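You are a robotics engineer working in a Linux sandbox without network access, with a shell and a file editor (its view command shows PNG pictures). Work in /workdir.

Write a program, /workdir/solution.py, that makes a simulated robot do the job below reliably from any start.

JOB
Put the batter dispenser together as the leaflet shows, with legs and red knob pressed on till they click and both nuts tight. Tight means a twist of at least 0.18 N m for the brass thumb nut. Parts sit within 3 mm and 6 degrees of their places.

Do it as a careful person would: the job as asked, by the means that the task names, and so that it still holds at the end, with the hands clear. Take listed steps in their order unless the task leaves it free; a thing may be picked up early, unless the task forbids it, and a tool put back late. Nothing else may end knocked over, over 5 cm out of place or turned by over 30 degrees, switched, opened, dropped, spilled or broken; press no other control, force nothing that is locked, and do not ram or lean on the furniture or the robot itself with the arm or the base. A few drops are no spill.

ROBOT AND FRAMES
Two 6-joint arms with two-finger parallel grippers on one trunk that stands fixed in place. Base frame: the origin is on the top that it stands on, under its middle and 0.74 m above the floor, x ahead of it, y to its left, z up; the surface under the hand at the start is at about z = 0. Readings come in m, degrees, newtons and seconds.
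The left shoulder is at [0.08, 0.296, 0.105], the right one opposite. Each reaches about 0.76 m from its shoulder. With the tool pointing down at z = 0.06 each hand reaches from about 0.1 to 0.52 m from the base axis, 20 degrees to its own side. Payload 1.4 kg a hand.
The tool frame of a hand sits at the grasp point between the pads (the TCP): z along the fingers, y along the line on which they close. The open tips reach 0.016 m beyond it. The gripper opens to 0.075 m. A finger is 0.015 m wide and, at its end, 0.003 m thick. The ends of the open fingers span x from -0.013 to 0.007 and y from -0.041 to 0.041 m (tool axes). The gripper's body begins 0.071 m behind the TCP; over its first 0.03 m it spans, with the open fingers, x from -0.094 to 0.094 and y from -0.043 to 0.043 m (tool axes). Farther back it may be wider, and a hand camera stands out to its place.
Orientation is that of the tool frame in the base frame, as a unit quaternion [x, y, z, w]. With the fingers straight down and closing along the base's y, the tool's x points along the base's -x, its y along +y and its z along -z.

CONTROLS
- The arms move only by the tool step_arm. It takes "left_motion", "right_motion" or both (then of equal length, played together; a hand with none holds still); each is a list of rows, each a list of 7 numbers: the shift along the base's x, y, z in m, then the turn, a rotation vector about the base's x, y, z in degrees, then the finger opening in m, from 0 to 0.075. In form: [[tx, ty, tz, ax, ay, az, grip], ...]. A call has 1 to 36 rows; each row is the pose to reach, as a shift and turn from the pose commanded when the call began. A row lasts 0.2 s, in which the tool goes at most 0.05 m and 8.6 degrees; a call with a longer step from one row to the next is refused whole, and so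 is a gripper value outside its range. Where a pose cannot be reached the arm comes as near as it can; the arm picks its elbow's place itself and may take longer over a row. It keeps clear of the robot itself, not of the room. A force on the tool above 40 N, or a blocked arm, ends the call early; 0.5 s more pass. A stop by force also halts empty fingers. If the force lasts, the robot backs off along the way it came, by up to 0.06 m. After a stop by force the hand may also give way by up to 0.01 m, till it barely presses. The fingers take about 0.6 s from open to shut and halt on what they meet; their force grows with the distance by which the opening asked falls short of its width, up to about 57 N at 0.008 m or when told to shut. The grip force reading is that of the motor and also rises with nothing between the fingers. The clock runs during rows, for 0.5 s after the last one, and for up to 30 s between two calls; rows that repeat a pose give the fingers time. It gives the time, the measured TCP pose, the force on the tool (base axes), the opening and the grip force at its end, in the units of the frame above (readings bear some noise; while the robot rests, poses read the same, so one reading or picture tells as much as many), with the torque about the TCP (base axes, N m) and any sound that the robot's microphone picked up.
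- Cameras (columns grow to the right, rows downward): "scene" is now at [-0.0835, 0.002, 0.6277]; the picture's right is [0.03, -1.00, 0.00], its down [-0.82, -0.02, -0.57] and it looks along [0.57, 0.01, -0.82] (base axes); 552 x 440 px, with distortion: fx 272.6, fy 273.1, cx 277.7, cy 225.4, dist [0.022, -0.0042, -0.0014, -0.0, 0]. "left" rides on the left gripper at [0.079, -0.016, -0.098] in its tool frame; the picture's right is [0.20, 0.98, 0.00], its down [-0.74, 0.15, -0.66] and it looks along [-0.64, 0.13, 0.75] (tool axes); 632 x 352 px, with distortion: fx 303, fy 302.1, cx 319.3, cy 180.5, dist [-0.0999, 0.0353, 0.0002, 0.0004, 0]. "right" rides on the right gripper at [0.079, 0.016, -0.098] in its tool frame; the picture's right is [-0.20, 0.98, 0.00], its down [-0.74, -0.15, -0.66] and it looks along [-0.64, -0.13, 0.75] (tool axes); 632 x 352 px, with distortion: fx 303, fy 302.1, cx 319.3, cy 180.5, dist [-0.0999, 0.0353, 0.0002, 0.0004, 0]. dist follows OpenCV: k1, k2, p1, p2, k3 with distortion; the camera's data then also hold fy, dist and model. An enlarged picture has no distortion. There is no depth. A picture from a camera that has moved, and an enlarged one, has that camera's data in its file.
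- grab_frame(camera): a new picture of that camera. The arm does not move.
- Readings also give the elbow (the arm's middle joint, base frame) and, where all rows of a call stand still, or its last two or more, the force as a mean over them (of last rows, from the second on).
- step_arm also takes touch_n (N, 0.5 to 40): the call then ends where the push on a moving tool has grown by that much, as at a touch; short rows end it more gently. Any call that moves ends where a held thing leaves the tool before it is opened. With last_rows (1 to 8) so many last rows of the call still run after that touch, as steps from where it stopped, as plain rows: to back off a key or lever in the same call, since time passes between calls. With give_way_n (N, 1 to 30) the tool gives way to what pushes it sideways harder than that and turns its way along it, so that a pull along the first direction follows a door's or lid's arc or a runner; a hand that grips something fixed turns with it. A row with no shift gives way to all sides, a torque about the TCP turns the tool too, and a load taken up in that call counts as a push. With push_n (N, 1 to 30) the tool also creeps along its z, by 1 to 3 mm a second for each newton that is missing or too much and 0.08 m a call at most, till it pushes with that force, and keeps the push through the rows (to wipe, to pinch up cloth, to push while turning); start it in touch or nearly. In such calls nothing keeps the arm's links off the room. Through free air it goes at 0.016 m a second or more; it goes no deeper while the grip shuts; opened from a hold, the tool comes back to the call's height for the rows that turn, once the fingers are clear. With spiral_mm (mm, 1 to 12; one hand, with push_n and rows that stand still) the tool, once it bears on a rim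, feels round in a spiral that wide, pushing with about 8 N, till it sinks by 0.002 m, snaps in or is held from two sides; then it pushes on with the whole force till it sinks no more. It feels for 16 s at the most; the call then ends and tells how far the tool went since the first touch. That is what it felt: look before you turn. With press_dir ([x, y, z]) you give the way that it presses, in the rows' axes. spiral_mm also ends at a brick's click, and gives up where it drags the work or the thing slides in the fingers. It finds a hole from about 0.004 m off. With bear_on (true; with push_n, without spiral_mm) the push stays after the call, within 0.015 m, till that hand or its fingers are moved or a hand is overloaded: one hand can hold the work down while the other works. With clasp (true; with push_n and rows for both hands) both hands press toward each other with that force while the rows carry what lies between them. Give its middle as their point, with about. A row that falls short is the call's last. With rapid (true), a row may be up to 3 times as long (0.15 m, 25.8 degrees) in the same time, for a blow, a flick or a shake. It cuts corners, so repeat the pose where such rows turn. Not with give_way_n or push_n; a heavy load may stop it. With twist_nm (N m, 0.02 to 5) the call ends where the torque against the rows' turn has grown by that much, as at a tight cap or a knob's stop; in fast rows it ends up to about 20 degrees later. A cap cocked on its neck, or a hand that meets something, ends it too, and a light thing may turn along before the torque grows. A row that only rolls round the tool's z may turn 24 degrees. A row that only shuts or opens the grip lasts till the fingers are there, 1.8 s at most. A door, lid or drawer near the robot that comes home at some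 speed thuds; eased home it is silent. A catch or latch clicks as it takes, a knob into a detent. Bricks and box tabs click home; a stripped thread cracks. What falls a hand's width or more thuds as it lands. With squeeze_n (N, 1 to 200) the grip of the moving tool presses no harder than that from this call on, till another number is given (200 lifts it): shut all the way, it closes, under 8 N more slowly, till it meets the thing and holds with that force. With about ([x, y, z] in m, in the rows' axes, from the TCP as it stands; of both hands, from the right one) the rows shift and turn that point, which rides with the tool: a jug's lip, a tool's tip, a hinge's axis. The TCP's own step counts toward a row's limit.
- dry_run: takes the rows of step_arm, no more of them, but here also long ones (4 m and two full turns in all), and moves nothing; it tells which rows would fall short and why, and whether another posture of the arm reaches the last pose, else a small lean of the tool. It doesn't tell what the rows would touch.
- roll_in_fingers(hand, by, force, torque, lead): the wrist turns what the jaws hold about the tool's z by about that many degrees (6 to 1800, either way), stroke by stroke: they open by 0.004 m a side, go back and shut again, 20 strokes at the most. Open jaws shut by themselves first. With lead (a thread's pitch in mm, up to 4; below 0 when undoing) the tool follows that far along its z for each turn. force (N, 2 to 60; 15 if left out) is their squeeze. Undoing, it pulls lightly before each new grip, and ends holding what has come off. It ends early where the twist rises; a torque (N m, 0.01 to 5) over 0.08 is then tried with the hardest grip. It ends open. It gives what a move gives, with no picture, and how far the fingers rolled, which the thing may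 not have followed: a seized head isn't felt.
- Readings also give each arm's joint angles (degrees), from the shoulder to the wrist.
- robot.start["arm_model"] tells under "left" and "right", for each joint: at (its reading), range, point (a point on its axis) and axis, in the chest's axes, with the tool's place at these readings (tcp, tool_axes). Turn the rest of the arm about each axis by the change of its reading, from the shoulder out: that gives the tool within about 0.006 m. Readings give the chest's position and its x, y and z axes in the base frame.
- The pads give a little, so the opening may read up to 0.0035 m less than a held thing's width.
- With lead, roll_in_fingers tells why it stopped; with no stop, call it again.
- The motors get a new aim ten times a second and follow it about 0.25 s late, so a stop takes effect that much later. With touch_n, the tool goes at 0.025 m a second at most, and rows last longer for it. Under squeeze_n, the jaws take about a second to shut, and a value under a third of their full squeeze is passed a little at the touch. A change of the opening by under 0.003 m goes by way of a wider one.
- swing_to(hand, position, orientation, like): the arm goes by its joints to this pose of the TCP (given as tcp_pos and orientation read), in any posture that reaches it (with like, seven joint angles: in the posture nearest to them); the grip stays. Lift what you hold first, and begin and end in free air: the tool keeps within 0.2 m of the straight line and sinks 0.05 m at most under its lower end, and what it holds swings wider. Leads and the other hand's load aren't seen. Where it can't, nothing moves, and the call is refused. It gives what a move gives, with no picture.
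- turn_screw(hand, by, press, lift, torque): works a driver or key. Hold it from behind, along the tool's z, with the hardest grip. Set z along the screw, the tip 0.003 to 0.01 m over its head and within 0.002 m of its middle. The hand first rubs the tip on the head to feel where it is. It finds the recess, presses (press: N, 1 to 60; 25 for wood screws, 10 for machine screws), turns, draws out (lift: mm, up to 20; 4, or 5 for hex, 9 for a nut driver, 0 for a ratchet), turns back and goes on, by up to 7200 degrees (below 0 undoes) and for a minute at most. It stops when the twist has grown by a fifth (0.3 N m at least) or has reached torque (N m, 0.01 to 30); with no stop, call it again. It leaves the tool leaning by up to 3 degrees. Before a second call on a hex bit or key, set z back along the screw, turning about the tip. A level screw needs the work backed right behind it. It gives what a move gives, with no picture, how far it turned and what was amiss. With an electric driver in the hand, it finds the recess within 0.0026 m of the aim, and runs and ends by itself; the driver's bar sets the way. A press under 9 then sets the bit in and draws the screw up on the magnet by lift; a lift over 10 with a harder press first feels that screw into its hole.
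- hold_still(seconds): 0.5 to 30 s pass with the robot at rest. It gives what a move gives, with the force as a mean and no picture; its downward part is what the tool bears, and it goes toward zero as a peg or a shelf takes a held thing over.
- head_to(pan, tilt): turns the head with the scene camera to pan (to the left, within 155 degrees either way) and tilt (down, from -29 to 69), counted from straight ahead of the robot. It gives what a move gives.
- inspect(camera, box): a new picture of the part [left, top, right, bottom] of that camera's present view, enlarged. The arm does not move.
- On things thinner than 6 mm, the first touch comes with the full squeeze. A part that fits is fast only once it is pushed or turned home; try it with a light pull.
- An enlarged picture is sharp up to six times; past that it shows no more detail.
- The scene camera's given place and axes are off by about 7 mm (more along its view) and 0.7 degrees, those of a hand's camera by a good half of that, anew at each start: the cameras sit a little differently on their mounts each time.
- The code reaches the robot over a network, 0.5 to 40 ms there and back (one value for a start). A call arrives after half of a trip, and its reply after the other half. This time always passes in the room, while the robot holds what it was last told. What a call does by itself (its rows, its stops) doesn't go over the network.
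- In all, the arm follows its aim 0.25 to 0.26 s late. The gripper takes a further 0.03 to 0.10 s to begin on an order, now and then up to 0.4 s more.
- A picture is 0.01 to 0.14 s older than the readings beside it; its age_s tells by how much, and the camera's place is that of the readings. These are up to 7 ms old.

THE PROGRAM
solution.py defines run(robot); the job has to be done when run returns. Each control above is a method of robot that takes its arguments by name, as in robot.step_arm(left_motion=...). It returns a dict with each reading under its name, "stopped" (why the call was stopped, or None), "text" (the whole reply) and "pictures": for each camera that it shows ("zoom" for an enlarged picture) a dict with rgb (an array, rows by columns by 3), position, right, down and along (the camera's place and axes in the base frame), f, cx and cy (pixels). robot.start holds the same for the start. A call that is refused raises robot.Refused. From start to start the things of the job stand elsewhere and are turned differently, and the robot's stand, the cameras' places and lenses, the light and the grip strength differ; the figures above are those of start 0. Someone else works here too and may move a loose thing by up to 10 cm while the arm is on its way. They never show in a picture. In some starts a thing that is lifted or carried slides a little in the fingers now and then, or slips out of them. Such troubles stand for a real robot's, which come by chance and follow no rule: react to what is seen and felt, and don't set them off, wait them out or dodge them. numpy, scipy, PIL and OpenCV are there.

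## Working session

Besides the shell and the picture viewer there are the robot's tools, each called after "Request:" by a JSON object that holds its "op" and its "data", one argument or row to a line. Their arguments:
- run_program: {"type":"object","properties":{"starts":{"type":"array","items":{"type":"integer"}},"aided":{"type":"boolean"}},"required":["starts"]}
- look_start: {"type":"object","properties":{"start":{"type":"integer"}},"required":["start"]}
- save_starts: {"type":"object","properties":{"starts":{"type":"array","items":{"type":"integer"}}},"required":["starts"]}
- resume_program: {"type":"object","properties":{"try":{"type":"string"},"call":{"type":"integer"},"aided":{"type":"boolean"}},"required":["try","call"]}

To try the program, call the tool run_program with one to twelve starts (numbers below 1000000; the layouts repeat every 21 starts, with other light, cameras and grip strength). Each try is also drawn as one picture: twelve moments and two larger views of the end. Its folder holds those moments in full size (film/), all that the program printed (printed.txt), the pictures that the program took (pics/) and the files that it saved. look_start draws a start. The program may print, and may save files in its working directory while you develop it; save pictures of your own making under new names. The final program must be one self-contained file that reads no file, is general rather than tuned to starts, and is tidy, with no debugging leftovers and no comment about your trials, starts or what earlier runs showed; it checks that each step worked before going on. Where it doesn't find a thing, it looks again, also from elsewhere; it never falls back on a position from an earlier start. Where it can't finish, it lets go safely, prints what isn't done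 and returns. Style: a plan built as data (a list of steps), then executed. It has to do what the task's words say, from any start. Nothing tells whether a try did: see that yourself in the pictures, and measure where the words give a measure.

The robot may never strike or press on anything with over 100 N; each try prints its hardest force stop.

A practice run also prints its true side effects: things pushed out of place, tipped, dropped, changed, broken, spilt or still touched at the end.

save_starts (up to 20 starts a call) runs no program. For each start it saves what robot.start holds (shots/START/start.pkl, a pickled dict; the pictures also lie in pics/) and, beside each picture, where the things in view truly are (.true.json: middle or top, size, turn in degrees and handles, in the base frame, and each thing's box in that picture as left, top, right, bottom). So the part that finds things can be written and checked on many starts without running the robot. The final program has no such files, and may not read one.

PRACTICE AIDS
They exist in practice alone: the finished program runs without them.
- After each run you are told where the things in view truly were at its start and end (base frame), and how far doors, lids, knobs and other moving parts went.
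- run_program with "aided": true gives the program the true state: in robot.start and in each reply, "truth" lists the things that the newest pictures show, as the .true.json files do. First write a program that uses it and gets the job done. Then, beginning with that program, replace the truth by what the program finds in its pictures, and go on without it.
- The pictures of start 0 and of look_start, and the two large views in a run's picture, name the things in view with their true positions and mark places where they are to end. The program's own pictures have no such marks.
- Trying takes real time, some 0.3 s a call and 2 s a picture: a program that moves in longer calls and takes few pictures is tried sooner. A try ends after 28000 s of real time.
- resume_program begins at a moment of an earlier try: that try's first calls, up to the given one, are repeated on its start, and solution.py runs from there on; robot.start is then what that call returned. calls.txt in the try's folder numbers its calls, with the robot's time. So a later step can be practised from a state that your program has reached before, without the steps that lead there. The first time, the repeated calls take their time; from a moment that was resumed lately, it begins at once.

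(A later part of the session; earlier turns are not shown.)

Request:
{"op": "run_program", "data": {
  "starts": [0,1,2,3,4,6,9,10,12,15,17,19],
  "aided": true
}}

```text
start 0: the program ran to its end; ended at 396 s after 271 calls; force stops 0; side effects: doser funnel was dropped, not set down; picture: runs/046_start0/film.png
truly, at the start (base frame, m): dispenser base middle [0.255, -0.029, 0.012], turned -108.0 degrees; drip cup middle [0.282, 0.394, 0.018], turned 159.0 degrees; carrier ring middle [0.257, 0.241, 0.014], turned -72.0 degrees; batter funnel middle [0.52, -0.265, 0.07], turned -127.0 degrees; valve plunger middle [0.435, 0.16, 0.078], turned -81.0 degrees; guide bar middle [0.354, -0.339, 0.005], turned -79.0 degrees; dispenser leg middle [0.412, 0.302, 0.075], turned -81.0 degrees; dispenser leg middle [0.419, 0.255, 0.075], turned -81.0 degrees; dispenser leg middle [0.427, 0.207, 0.075], turned -81.0 degrees; brass thumb nut middle [0.086, -0.142, 0.007], turned 37.0 degrees; brass thumb nut middle [0.274, -0.259, 0.007], turned 61.0 degrees; red plunger knob middle [0.426, -0.09, 0.013], turned 143.0 degrees; drying block middle [0.423, 0.231, 0.011], turned -81.0 degrees; funnel rest middle [0.547, -0.229, 0.038], turned -117.0 degrees; dispenser leaflet middle [0.614, 0.341, 0.133], turned -93.0 degrees
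truly, at the end (base frame, m): dispenser base middle [0.255, -0.029, 0.012], turned -108.0 degrees; drip cup middle [0.282, 0.394, 0.018], turned 159.0 degrees; carrier ring middle [0.257, 0.241, 0.014], turned -72.0 degrees; batter funnel middle [0.59, -0.298, 0.07], turned -30.0 degrees; valve plunger middle [0.435, 0.16, 0.078], turned -81.0 degrees; guide bar middle [0.346, -0.342, 0.005], turned -69.0 degrees; dispenser leg middle [0.412, 0.302, 0.075], turned -81.0 degrees; dispenser leg middle [0.419, 0.255, 0.075], turned -81.0 degrees; dispenser leg middle [0.427, 0.207, 0.075], turned -81.0 degrees; brass thumb nut middle [0.086, -0.142, 0.007], turned 37.0 degrees; brass thumb nut middle [0.274, -0.259, 0.007], turned 61.0 degrees; red plunger knob middle [0.426, -0.09, 0.013], turned 143.0 degrees; funnel rest middle [0.553, -0.276, 0.038], turned -112.0 degrees; drying block middle [0.423, 0.231, 0.011], turned -81.0 degrees; dispenser leaflet middle [0.614, 0.341, 0.133], turned -93.0 degrees
DONE
0 29 in rest 1
1 56 in rest 1
2 0 in rest 1

start 1: the program ran to its end; ended at 442 s after 240 calls; force stops 0; side effects: none; picture: runs/046_start1/film.png
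truly, at the start (base frame, m): dispenser base middle [0.432, 0.051, 0.012], turned -91.0 degrees; drip cup middle [0.332, 0.498, 0.018], turned 8.0 degrees; carrier ring middle [0.262, 0.302, 0.014], turned -78.0 degrees; batter funnel middle [0.497, -0.238, 0.07], turned -118.0 degrees; valve plunger middle [0.43, 0.247, 0.078], turned -103.0 degrees; guide bar middle [0.189, 0.08, 0.005], turned 112.0 degrees; dispenser leg middle [0.463, 0.387, 0.075], turned -103.0 degrees; dispenser leg middle [0.452, 0.34, 0.075], turned -103.0 degrees; dispenser leg middle [0.441, 0.293, 0.075], turned -103.0 degrees; brass thumb nut middle [0.233, -0.055, 0.007], turned 86.0 degrees; brass thumb nut middle [0.278, -0.036, 0.007], turned 91.0 degrees; funnel rest middle [0.518, -0.199, 0.038], turned -108.0 degrees; drying block middle [0.447, 0.317, 0.011], turned -103.0 degrees; dispenser leaflet middle [0.616, 0.366, 0.133], turned -91.0 degrees
truly, at the end (base frame, m): dispenser base middle [0.432, 0.051, 0.012], turned -91.0 degrees; drip cup middle [0.332, 0.498, 0.018], turned 8.0 degrees; carrier ring middle [0.262, 0.302, 0.014], turned -78.0 degrees; batter funnel middle [0.479, -0.248, 0.07], turned -135.0 degrees; valve plunger middle [0.43, 0.247, 0.078], turned -103.0 degrees; guide bar middle [0.189, 0.08, 0.005], turned 112.0 degrees; dispenser leg middle [0.463, 0.387, 0.075], turned -103.0 degrees; dispenser leg middle [0.452, 0.34, 0.075], turned -103.0 degrees; dispenser leg middle [0.441, 0.293, 0.075], turned -103.0 degrees; brass thumb nut middle [0.233, -0.055, 0.007], turned 86.0 degrees; brass thumb nut middle [0.278, -0.036, 0.007], turned 91.0 degrees; red plunger knob middle [0.161, -0.356, 0.013], turned 16.0 degrees
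DONE
0 56 in rest 1
drop 1 stopped in row 11 (right hand): the held thing left the tool; the commanded pose is now the measured one
2 56 in rest 1

start 2: the program ran to its end; ended at 360 s after 239 calls; force stops 0; side effects: doser funnel was dropped, not set down; picture: runs/046_start2/film.png
truly, at the start (base frame, m): dispenser base middle [0.349, 0.239, 0.012], turned 86.0 degrees; drip cup middle [0.174, 0.226, 0.018], turned -167.0 degrees; carrier ring middle [0.148, 0.488, 0.014], turned 59.0 degrees; batter funnel middle [0.37, -0.055, 0.07], turned -100.0 degrees; valve plunger middle [0.352, 0.446, 0.078], turned -114.0 degrees; guide bar middle [0.146, 0.04, 0.005], turned 26.0 degrees; dispenser leg middle [0.411, 0.578, 0.075], turned -114.0 degrees; dispenser leg middle [0.391, 0.534, 0.075], turned -114.0 degrees; dispenser leg middle [0.371, 0.49, 0.075], turned -114.0 degrees; brass thumb nut middle [0.274, -0.21, 0.007], turned 55.0 degrees; brass thumb nut middle [0.219, -0.094, 0.007], turned 177.0 degrees; red plunger knob middle [0.287, 0.104, 0.013], turned 122.0 degrees; drying block middle [0.381, 0.512, 0.011], turned -114.0 degrees; funnel rest middle [0.377, -0.012, 0.038], turned -90.0 degrees; dispenser leaflet middle [0.57, 0.552, 0.133], turned -88.0 degrees
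truly, at the end (base frame, m): dispenser base middle [0.349, 0.239, 0.012], turned 86.0 degrees; drip cup middle [0.174, 0.226, 0.018], turned -167.0 degrees; carrier ring middle [0.148, 0.488, 0.014], turned 59.0 degrees; batter funnel middle [0.361, -0.063, 0.07], turned -47.0 degrees; valve plunger middle [0.352, 0.446, 0.078], turned -114.0 degrees; guide bar middle [0.146, 0.04, 0.005], turned 26.0 degrees; dispenser leg middle [0.411, 0.578, 0.075], turned -114.0 degrees; dispenser leg middle [0.371, 0.49, 0.075], turned -114.0 degrees; brass thumb nut middle [0.274, -0.21, 0.007], turned 55.0 degrees; brass thumb nut middle [0.219, -0.094, 0.007], turned 177.0 degrees; red plunger knob middle [0.287, 0.104, 0.013], turned 122.0 degrees; funnel rest middle [0.33, -0.03, 0.038], turned -77.0 degrees
DONE
0 56 stopped in row 10 (left hand): the held thing left the tool;
0 56 in rest 2
1 56 in rest 1
2 0 in rest 0

start 3: the program ran to its end; ended at 291 s after 206 calls; force stops 0; side effects: none; picture: runs/046_start3/film.png
truly, at the start (base frame, m): dispenser base middle [0.417, -0.23, 0.012], turned -166.0 degrees; drip cup middle [0.35, 0.188, 0.018], turned 168.0 degrees; carrier ring middle [0.195, -0.032, 0.014], turned -104.0 degrees; batter funnel middle [0.434, -0.483, 0.07], turned -113.0 degrees; valve plunger middle [0.436, -0.029, 0.078], turned -95.0 degrees; guide bar middle [0.181, -0.27, 0.005], turned 44.0 degrees; dispenser leg middle [0.449, 0.115, 0.075], turned -95.0 degrees; dispenser leg middle [0.445, 0.067, 0.075], turned -95.0 degrees; dispenser leg middle [0.441, 0.019, 0.075], turned -95.0 degrees; brass thumb nut middle [0.155, -0.498, 0.007], turned -57.0 degrees; red plunger knob middle [0.282, -0.652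, 0.013], turned -77.0 degrees; funnel rest middle [0.452, -0.442, 0.038], turned -103.0 degrees; drying block middle [0.443, 0.043, 0.011], turned -95.0 degrees; dispenser leaflet middle [0.631, 0.136, 0.133], turned -90.0 degrees
truly, at the end (base frame, m): dispenser base middle [0.433, -0.164, 0.012], turned -167.0 degrees; drip cup middle [0.35, 0.188, 0.018], turned 168.0 degrees; carrier ring middle [0.195, -0.032, 0.014], turned -104.0 degrees; batter funnel middle [0.42, -0.462, 0.07], turned -103.0 degrees; valve plunger middle [0.436, -0.029, 0.078], turned -95.0 degrees; guide bar middle [0.181, -0.27, 0.005], turned 44.0 degrees; dispenser leg middle [0.449, 0.115, 0.075], turned -95.0 degrees; dispenser leg middle [0.445, 0.067, 0.075], turned -95.0 degrees; dispenser leg middle [0.441, 0.019, 0.075], turned -95.0 degrees; funnel rest middle [0.43, -0.418, 0.038], turned -117.0 degrees
0 the base is not where it was
DONE
0 56 in rest 1
1 0 in rest 0
2 0 in rest 0

start 4: the program ran to its end; ended at 520 s after 296 calls; force stops 0; side effects: doser funnel was dropped, not set down; picture: runs/046_start4/film.png
truly, at the start (base frame, m): dispenser base middle [0.261, 0.156, 0.012], turned 83.0 degrees; drip cup middle [0.395, 0.565, 0.018], turned -6.0 degrees; carrier ring middle [0.259, 0.409, 0.014], turned 125.0 degrees; batter funnel middle [0.511, -0.198, 0.07], turned -95.0 degrees; valve plunger middle [0.449, 0.19, 0.078], turned -93.0 degrees; guide bar middle [0.486, 0.084, 0.005], turned -1.0 degrees; dispenser leg middle [0.457, 0.334, 0.075], turned -93.0 degrees; dispenser leg middle [0.454, 0.286, 0.075], turned -93.0 degrees; dispenser leg middle [0.452, 0.238, 0.075], turned -93.0 degrees; brass thumb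 nut middle [0.342, -0.361, 0.007], turned 160.0 degrees; brass thumb nut middle [0.363, -0.208, 0.007], turned -167.0 degrees; red plunger knob middle [0.287, -0.206, 0.013], turned -169.0 degrees; funnel rest middle [0.515, -0.154, 0.038], turned -85.0 degrees; drying block middle [0.453, 0.262, 0.011], turned -93.0 degrees; dispenser leaflet middle [0.626, 0.458, 0.133], turned -89.0 degrees
truly, at the end (base frame, m): dispenser base middle [0.261, 0.156, 0.012], turned 83.0 degrees; drip cup middle [0.395, 0.565, 0.018], turned -6.0 degrees; carrier ring middle [0.259, 0.409, 0.014], turned 125.0 degrees; batter funnel middle [0.458, -0.154, 0.07], turned -165.0 degrees; valve plunger middle [0.449, 0.19, 0.078], turned -93.0 degrees; guide bar middle [0.486, 0.084, 0.005], turned -1.0 degrees; dispenser leg middle [0.457, 0.334, 0.075], turned -93.0 degrees; dispenser leg middle [0.454, 0.286, 0.075], turned -93.0 degrees; dispenser leg middle [0.452, 0.238, 0.075], turned -93.0 degrees; brass thumb nut middle [0.342, -0.361, 0.007], turned 160.0 degrees; brass thumb nut middle [0.363, -0.208, 0.007], turned -167.0 degrees; red plunger knob middle [0.287, -0.206, 0.013], turned -169.0 degrees; funnel rest middle [0.501, -0.142, 0.038], turned -86.0 degrees; drying block middle [0.453, 0.262, 0.011], turned -93.0 degrees
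DONE
0 56 in rest 1
1 15 the funnel is not where it was
1 15 in rest 2
2 56 in rest 1

start 6: the program ran to its end; ended at 273 s after 168 calls; force stops 0; side effects: doser funnel is still touched; picture: runs/046_start6/film.png
truly, at the start (base frame, m): dispenser base middle [0.4, 0.085, 0.012], turned -97.0 degrees; drip cup middle [0.334, 0.517, 0.018], turned -77.0 degrees; carrier ring middle [0.219, 0.34, 0.014], turned -84.0 degrees; batter funnel middle [0.476, -0.147, 0.07], turned -96.0 degrees; valve plunger middle [0.383, 0.233, 0.078], turned -112.0 degrees; guide bar middle [0.089, -0.152, 0.005], turned -51.0 degrees; dispenser leg middle [0.438, 0.366, 0.075], turned -112.0 degrees; dispenser leg middle [0.419, 0.322, 0.075], turned -112.0 degrees; dispenser leg middle [0.401, 0.277, 0.075], turned -112.0 degrees; brass thumb nut middle [0.178, 0.062, 0.007], turned -26.0 degrees; brass thumb nut middle [0.161, -0.04, 0.007], turned -160.0 degrees; red plunger knob middle [0.286, -0.254, 0.013], turned -52.0 degrees; drying block middle [0.41, 0.3, 0.011], turned -112.0 degrees; funnel rest middle [0.481, -0.102, 0.038], turned -86.0 degrees; dispenser leaflet middle [0.6, 0.457, 0.133], turned -87.0 degrees
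truly, at the end (base frame, m): dispenser base middle [0.4, 0.085, 0.012], turned -97.0 degrees; drip cup middle [0.334, 0.517, 0.018], turned -77.0 degrees; carrier ring middle [0.219, 0.34, 0.014], turned -84.0 degrees; batter funnel middle [0.481, -0.138, 0.07], turned -24.0 degrees; valve plunger middle [0.383, 0.233, 0.078], turned -112.0 degrees; guide bar middle [0.089, -0.152, 0.005], turned -51.0 degrees; dispenser leg middle [0.438, 0.366, 0.075], turned -112.0 degrees; dispenser leg middle [0.419, 0.322, 0.075], turned -112.0 degrees; dispenser leg middle [0.401, 0.277, 0.075], turned -112.0 degrees; brass thumb nut middle [0.178, 0.062, 0.007], turned -26.0 degrees; brass thumb nut middle [0.161, -0.04, 0.007], turned -160.0 degrees; red plunger knob middle [0.286, -0.254, 0.013], turned -52.0 degrees; funnel rest middle [0.442, -0.12, 0.038], turned -79.0 degrees
DONE
0 14 in rest 1
drop 1 the funnel is not where it was
drop 2 the funnel is not where it was

start 9: the program ran to its end; ended at 1753 s after 406 calls; force stops 0; side effects: none; picture: runs/046_start9/film.png
truly, at the start (base frame, m): dispenser base middle [0.196, -0.023, 0.012], turned 95.0 degrees; drip cup middle [0.233, 0.399, 0.018], turned 50.0 degrees; carrier ring middle [0.223, 0.232, 0.014], turned 68.0 degrees; batter funnel middle [0.549, -0.277, 0.07], turned -127.0 degrees; valve plunger middle [0.473, 0.153, 0.078], turned -82.0 degrees; guide bar middle [0.33, -0.254, 0.005], turned -74.0 degrees; dispenser leg middle [0.453, 0.296, 0.075], turned -82.0 degrees; dispenser leg middle [0.459, 0.248, 0.075], turned -82.0 degrees; dispenser leg middle [0.466, 0.2, 0.075], turned -82.0 degrees; brass thumb nut middle [0.346, -0.079, 0.007], turned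 -3.0 degrees; red plunger knob middle [0.326, 0.028, 0.013], turned 38.0 degrees; drying block middle [0.463, 0.224, 0.011], turned -82.0 degrees; funnel rest middle [0.576, -0.242, 0.038], turned -117.0 degrees; dispenser leaflet middle [0.623, 0.29, 0.133], turned -88.0 degrees
truly, at the end (base frame, m): dispenser base middle [0.196, -0.023, 0.012], turned 95.0 degrees; drip cup middle [0.233, 0.399, 0.018], turned 50.0 degrees; carrier ring middle [0.223, 0.232, 0.014], turned 68.0 degrees; batter funnel middle [0.538, -0.257, 0.071], turned -130.0 degrees; valve plunger middle [0.473, 0.153, 0.078], turned -82.0 degrees; guide bar middle [0.33, -0.254, 0.005], turned -74.0 degrees; dispenser leg middle [0.453, 0.296, 0.075], turned -82.0 degrees; dispenser leg middle [0.459, 0.248, 0.075], turned -82.0 degrees; dispenser leg middle [0.466, 0.2, 0.075], turned -82.0 degrees; brass thumb nut middle [0.346, -0.079, 0.007], turned -3.0 degrees; brass thumb nut middle [0.23, -0.404, 0.007], turned 14.0 degrees; red plunger knob middle [0.326, 0.028, 0.013], turned 38.0 degrees; funnel rest middle [0.562, -0.228, 0.038], turned -118.0 degrees
DONE
0 13 the funnel is not where it was
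0 13 max() iterable argument is empty
0 13 max() iterable argument is empty
0 13 max() iterable argument is empty

start 10: the program ran to its end; ended at 315 s after 219 calls; force stops 0; side effects: none; picture: runs/046_start10/film.png
truly, at the start (base frame, m): dispenser base middle [0.409, 0.003, 0.012], turned -98.0 degrees; drip cup middle [0.306, 0.415, 0.018], turned -106.0 degrees; carrier ring middle [0.187, 0.146, 0.014], turned 159.0 degrees; batter funnel middle [0.429, -0.29, 0.07], turned -117.0 degrees; valve plunger middle [0.426, 0.191, 0.078], turned -89.0 degrees; guide bar middle [0.169, -0.161, 0.005], turned 13.0 degrees; dispenser leg middle [0.423, 0.335, 0.075], turned -89.0 degrees; dispenser leg middle [0.424, 0.287, 0.075], turned -89.0 degrees; dispenser leg middle [0.425, 0.239, 0.075], turned -89.0 degrees; brass thumb nut middle [0.242, -0.361, 0.007], turned -72.0 degrees; brass thumb nut middle [0.354, -0.131, 0.007], turned -127.0 degrees; red plunger knob middle [0.269, -0.013, 0.013], turned -102.0 degrees; funnel rest middle [0.449, -0.252, 0.038], turned -105.0 degrees; drying block middle [0.425, 0.263, 0.011], turned -89.0 degrees; dispenser leaflet middle [0.577, 0.349, 0.133], turned -88.0 degrees
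truly, at the end (base frame, m): dispenser base middle [0.409, 0.003, 0.012], turned -98.0 degrees; drip cup middle [0.306, 0.415, 0.018], turned -106.0 degrees; carrier ring middle [0.187, 0.146, 0.014], turned 159.0 degrees; batter funnel middle [0.389, -0.285, 0.07], turned 151.0 degrees; valve plunger middle [0.426, 0.191, 0.078], turned -89.0 degrees; guide bar middle [0.169, -0.161, 0.005], turned 13.0 degrees; dispenser leg middle [0.423, 0.335, 0.075], turned -89.0 degrees; dispenser leg middle [0.424, 0.287, 0.075], turned -89.0 degrees; dispenser leg middle [0.425, 0.239, 0.075], turned -89.0 degrees; brass thumb nut middle [0.242, -0.361, 0.007], turned -72.0 degrees; brass thumb nut middle [0.354, -0.131, 0.007], turned -126.0 degrees; red plunger knob middle [0.269, -0.013, 0.013], turned -102.0 degrees; funnel rest middle [0.427, -0.308, 0.038], turned -112.0 degrees; drying block middle [0.425, 0.263, 0.011], turned -89.0 degrees
DONE
0 0 in rest 0
1 56 in rest 1
2 2 in rest 1

start 12: the program ran to its end; ended at 926 s after 276 calls; force stops 0; side effects: doser funnel is still touched; picture: runs/046_start12/film.png
truly, at the start (base frame, m): dispenser base middle [0.209, 0.048, 0.012], turned -52.0 degrees; drip cup middle [0.259, 0.507, 0.018], turned 36.0 degrees; carrier ring middle [0.226, 0.299, 0.014], turned 25.0 degrees; batter funnel middle [0.3, -0.255, 0.07], turned -94.0 degrees; valve plunger middle [0.389, 0.227, 0.078], turned -83.0 degrees; guide bar middle [0.442, 0.013, 0.005], turned 27.0 degrees; dispenser leg middle [0.372, 0.37, 0.075], turned -83.0 degrees; dispenser leg middle [0.384, 0.327, 0.075], turned -81.0 degrees; dispenser leg middle [0.383, 0.274, 0.075], turned -83.0 degrees; brass thumb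 nut middle [0.381, -0.079, 0.007], turned -162.0 degrees; brass thumb nut middle [0.464, -0.176, 0.007], turned -104.0 degrees; red plunger knob middle [0.126, -0.145, 0.013], turned 23.0 degrees; drying block middle [0.381, 0.298, 0.011], turned -83.0 degrees; funnel rest middle [0.303, -0.211, 0.038], turned -84.0 degrees; dispenser leaflet middle [0.558, 0.403, 0.133], turned -92.0 degrees
truly, at the end (base frame, m): dispenser base middle [0.209, 0.048, 0.012], turned -52.0 degrees; drip cup middle [0.259, 0.507, 0.018], turned 36.0 degrees; carrier ring middle [0.226, 0.299, 0.014], turned 25.0 degrees; batter funnel middle [0.299, -0.245, 0.126], turned -60.0 degrees; valve plunger middle [0.389, 0.227, 0.078], turned -83.0 degrees; guide bar middle [0.442, 0.013, 0.005], turned 27.0 degrees; dispenser leg middle [0.372, 0.37, 0.075], turned -83.0 degrees; dispenser leg middle [0.378, 0.322, 0.075], turned -82.0 degrees; dispenser leg middle [0.383, 0.274, 0.075], turned -83.0 degrees; brass thumb nut middle [0.406, -0.045, 0.007], turned -165.0 degrees; brass thumb nut middle [0.464, -0.176, 0.007], turned -104.0 degrees; red plunger knob middle [0.126, -0.145, 0.013], turned 23.0 degrees; funnel rest middle [0.277, -0.205, 0.038], turned -82.0 degrees
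DONE
0 49 stopped in row 4 (left hand): the arm was blocked; the comma
0 49 stopped in row 3 (left hand): the arm was blocked; the comma
0 49 stopped in row 10 (left hand): the arm was blocked; the comm
0 49 stopped in row 3 (left hand): the arm was blocked; the comma

start 15: the program ran to its end; ended at 1522 s after 363 calls; force stops 0; side effects: none; picture: runs/046_start15/film.png
truly, at the start (base frame, m): dispenser base middle [0.376, -0.112, 0.012], turned 125.0 degrees; drip cup middle [0.214, 0.354, 0.018], turned 165.0 degrees; carrier ring middle [0.25, 0.156, 0.014], turned 102.0 degrees; batter funnel middle [0.497, -0.409, 0.07], turned -130.0 degrees; valve plunger middle [0.409, 0.141, 0.078], turned -116.0 degrees; guide bar middle [0.276, -0.361, 0.005], turned 172.0 degrees; dispenser leg middle [0.472, 0.271, 0.075], turned -116.0 degrees; dispenser leg middle [0.451, 0.228, 0.075], turned -116.0 degrees; dispenser leg middle [0.43, 0.185, 0.075], turned -116.0 degrees; brass thumb nut middle [0.197, -0.269, 0.007], turned 166.0 degrees; red plunger knob middle [0.551, -0.179, 0.013], turned -107.0 degrees; drying block middle [0.441, 0.206, 0.011], turned -116.0 degrees; funnel rest middle [0.525, -0.375, 0.038], turned -120.0 degrees; dispenser leaflet middle [0.629, 0.2, 0.133], turned -90.0 degrees
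truly, at the end (base frame, m): dispenser base middle [0.376, -0.112, 0.012], turned 125.0 degrees; drip cup middle [0.214, 0.354, 0.018], turned 165.0 degrees; carrier ring middle [0.25, 0.156, 0.014], turned 102.0 degrees; valve plunger middle [0.409, 0.141, 0.078], turned -116.0 degrees; guide bar middle [0.276, -0.361, 0.005], turned 172.0 degrees; dispenser leg middle [0.472, 0.271, 0.075], turned -116.0 degrees; dispenser leg middle [0.451, 0.228, 0.075], turned -116.0 degrees; dispenser leg middle [0.43, 0.185, 0.075], turned -116.0 degrees; brass thumb nut middle [0.194, -0.427, 0.007], turned 155.0 degrees; brass thumb nut middle [0.197, -0.269, 0.007], turned 166.0 degrees; red plunger knob middle [0.551, -0.179, 0.013], turned -107.0 degrees
DONE
0 101 can't find the funnel

start 17: the program ran to its end; ended at 176 s after 126 calls; force stops 0; side effects: doser funnel was dropped, not set down; picture: runs/046_start17/film.png
truly, at the start (base frame, m): dispenser base middle [0.282, -0.149, 0.012], turned 154.0 degrees; drip cup middle [0.362, 0.112, 0.018], turned 13.0 degrees; carrier ring middle [0.185, 0.087, 0.014], turned -23.0 degrees; batter funnel middle [0.515, -0.481, 0.07], turned -76.0 degrees; valve plunger middle [0.442, 0.037, 0.078], turned -90.0 degrees; guide bar middle [0.325, -0.391, 0.005], turned -11.0 degrees; dispenser leg middle [0.443, 0.181, 0.075], turned -90.0 degrees; dispenser leg middle [0.442, 0.133, 0.075], turned -90.0 degrees; dispenser leg middle [0.442, 0.085, 0.075], turned -90.0 degrees; brass thumb nut middle [0.26, -0.495, 0.007], turned 68.0 degrees; red plunger knob middle [0.271, -0.655, 0.013], turned 80.0 degrees; funnel rest middle [0.504, -0.438, 0.038], turned -66.0 degrees; drying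 block middle [0.442, 0.109, 0.011], turned -90.0 degrees; dispenser leaflet middle [0.605, 0.046, 0.133], turned -92.0 degrees
truly, at the end (base frame, m): dispenser base middle [0.282, -0.149, 0.012], turned 154.0 degrees; drip cup middle [0.362, 0.112, 0.018], turned 13.0 degrees; carrier ring middle [0.185, 0.087, 0.014], turned -23.0 degrees; batter funnel middle [0.494, -0.479, 0.07], turned -99.0 degrees; valve plunger middle [0.442, 0.037, 0.078], turned -90.0 degrees; guide bar middle [0.325, -0.391, 0.005], turned -11.0 degrees; dispenser leg middle [0.443, 0.181, 0.075], turned -90.0 degrees; dispenser leg middle [0.442, 0.133, 0.075], turned -90.0 degrees; dispenser leg middle [0.442, 0.085, 0.075], turned -90.0 degrees; brass thumb nut middle [0.197, -0.42, 0.007], turned 112.0 degrees; brass thumb nut middle [0.26, -0.495, 0.007], turned 68.0 degrees; funnel rest middle [0.502, -0.434, 0.038], turned -51.0 degrees
DONE
0 0 in rest 0
1 0 in rest 0
2 0 in rest 0

start 19: the program ran to its end; ended at 1796 s after 449 calls; force stops 0; side effects: none; picture: runs/046_start19/film.png
truly, at the start (base frame, m): dispenser base middle [0.388, 0.137, 0.012], turned 177.0 degrees; drip cup middle [0.228, 0.366, 0.018], turned -147.0 degrees; carrier ring middle [0.143, 0.141, 0.014], turned 90.0 degrees; batter funnel middle [0.455, -0.188, 0.07], turned -74.0 degrees; valve plunger middle [0.424, 0.326, 0.078], turned -80.0 degrees; guide bar middle [0.546, 0.128, 0.005], turned 73.0 degrees; dispenser leg middle [0.4, 0.468, 0.075], turned -80.0 degrees; dispenser leg middle [0.408, 0.421, 0.075], turned -80.0 degrees; dispenser leg middle [0.416, 0.373, 0.075], turned -80.0 degrees; brass thumb nut middle [0.053, -0.116, 0.007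], turned 167.0 degrees; brass thumb nut middle [0.189, -0.129, 0.007], turned -117.0 degrees; red plunger knob middle [0.117, -0.149, 0.013], turned 161.0 degrees; funnel rest middle [0.442, -0.146, 0.038], turned -64.0 degrees; drying block middle [0.412, 0.397, 0.011], turned -80.0 degrees; dispenser leaflet middle [0.616, 0.446, 0.133], turned -92.0 degrees
truly, at the end (base frame, m): dispenser base middle [0.388, 0.137, 0.012], turned 177.0 degrees; drip cup middle [0.228, 0.366, 0.018], turned -147.0 degrees; carrier ring middle [0.143, 0.141, 0.014], turned 90.0 degrees; batter funnel middle [0.497, -0.145, 0.07], turned -29.0 degrees; valve plunger middle [0.424, 0.326, 0.078], turned -80.0 degrees; guide bar middle [0.546, 0.128, 0.005], turned 73.0 degrees; dispenser leg middle [0.4, 0.468, 0.075], turned -80.0 degrees; dispenser leg middle [0.408, 0.421, 0.075], turned -80.0 degrees; dispenser leg middle [0.416, 0.373, 0.075], turned -80.0 degrees; brass thumb nut middle [0.053, -0.116, 0.007], turned 167.0 degrees; brass thumb nut middle [0.189, -0.129, 0.007], turned -117.0 degrees; red plunger knob middle [0.117, -0.149, 0.013], turned 161.0 degrees; funnel rest middle [0.457, -0.124, 0.038], turned -76.0 degrees; drying block middle [0.412, 0.397, 0.011], turned -80.0 degrees
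DONE
0 15 the funnel is not where it was
0 15 the funnel is not where it was
0 15 in rest 3
```

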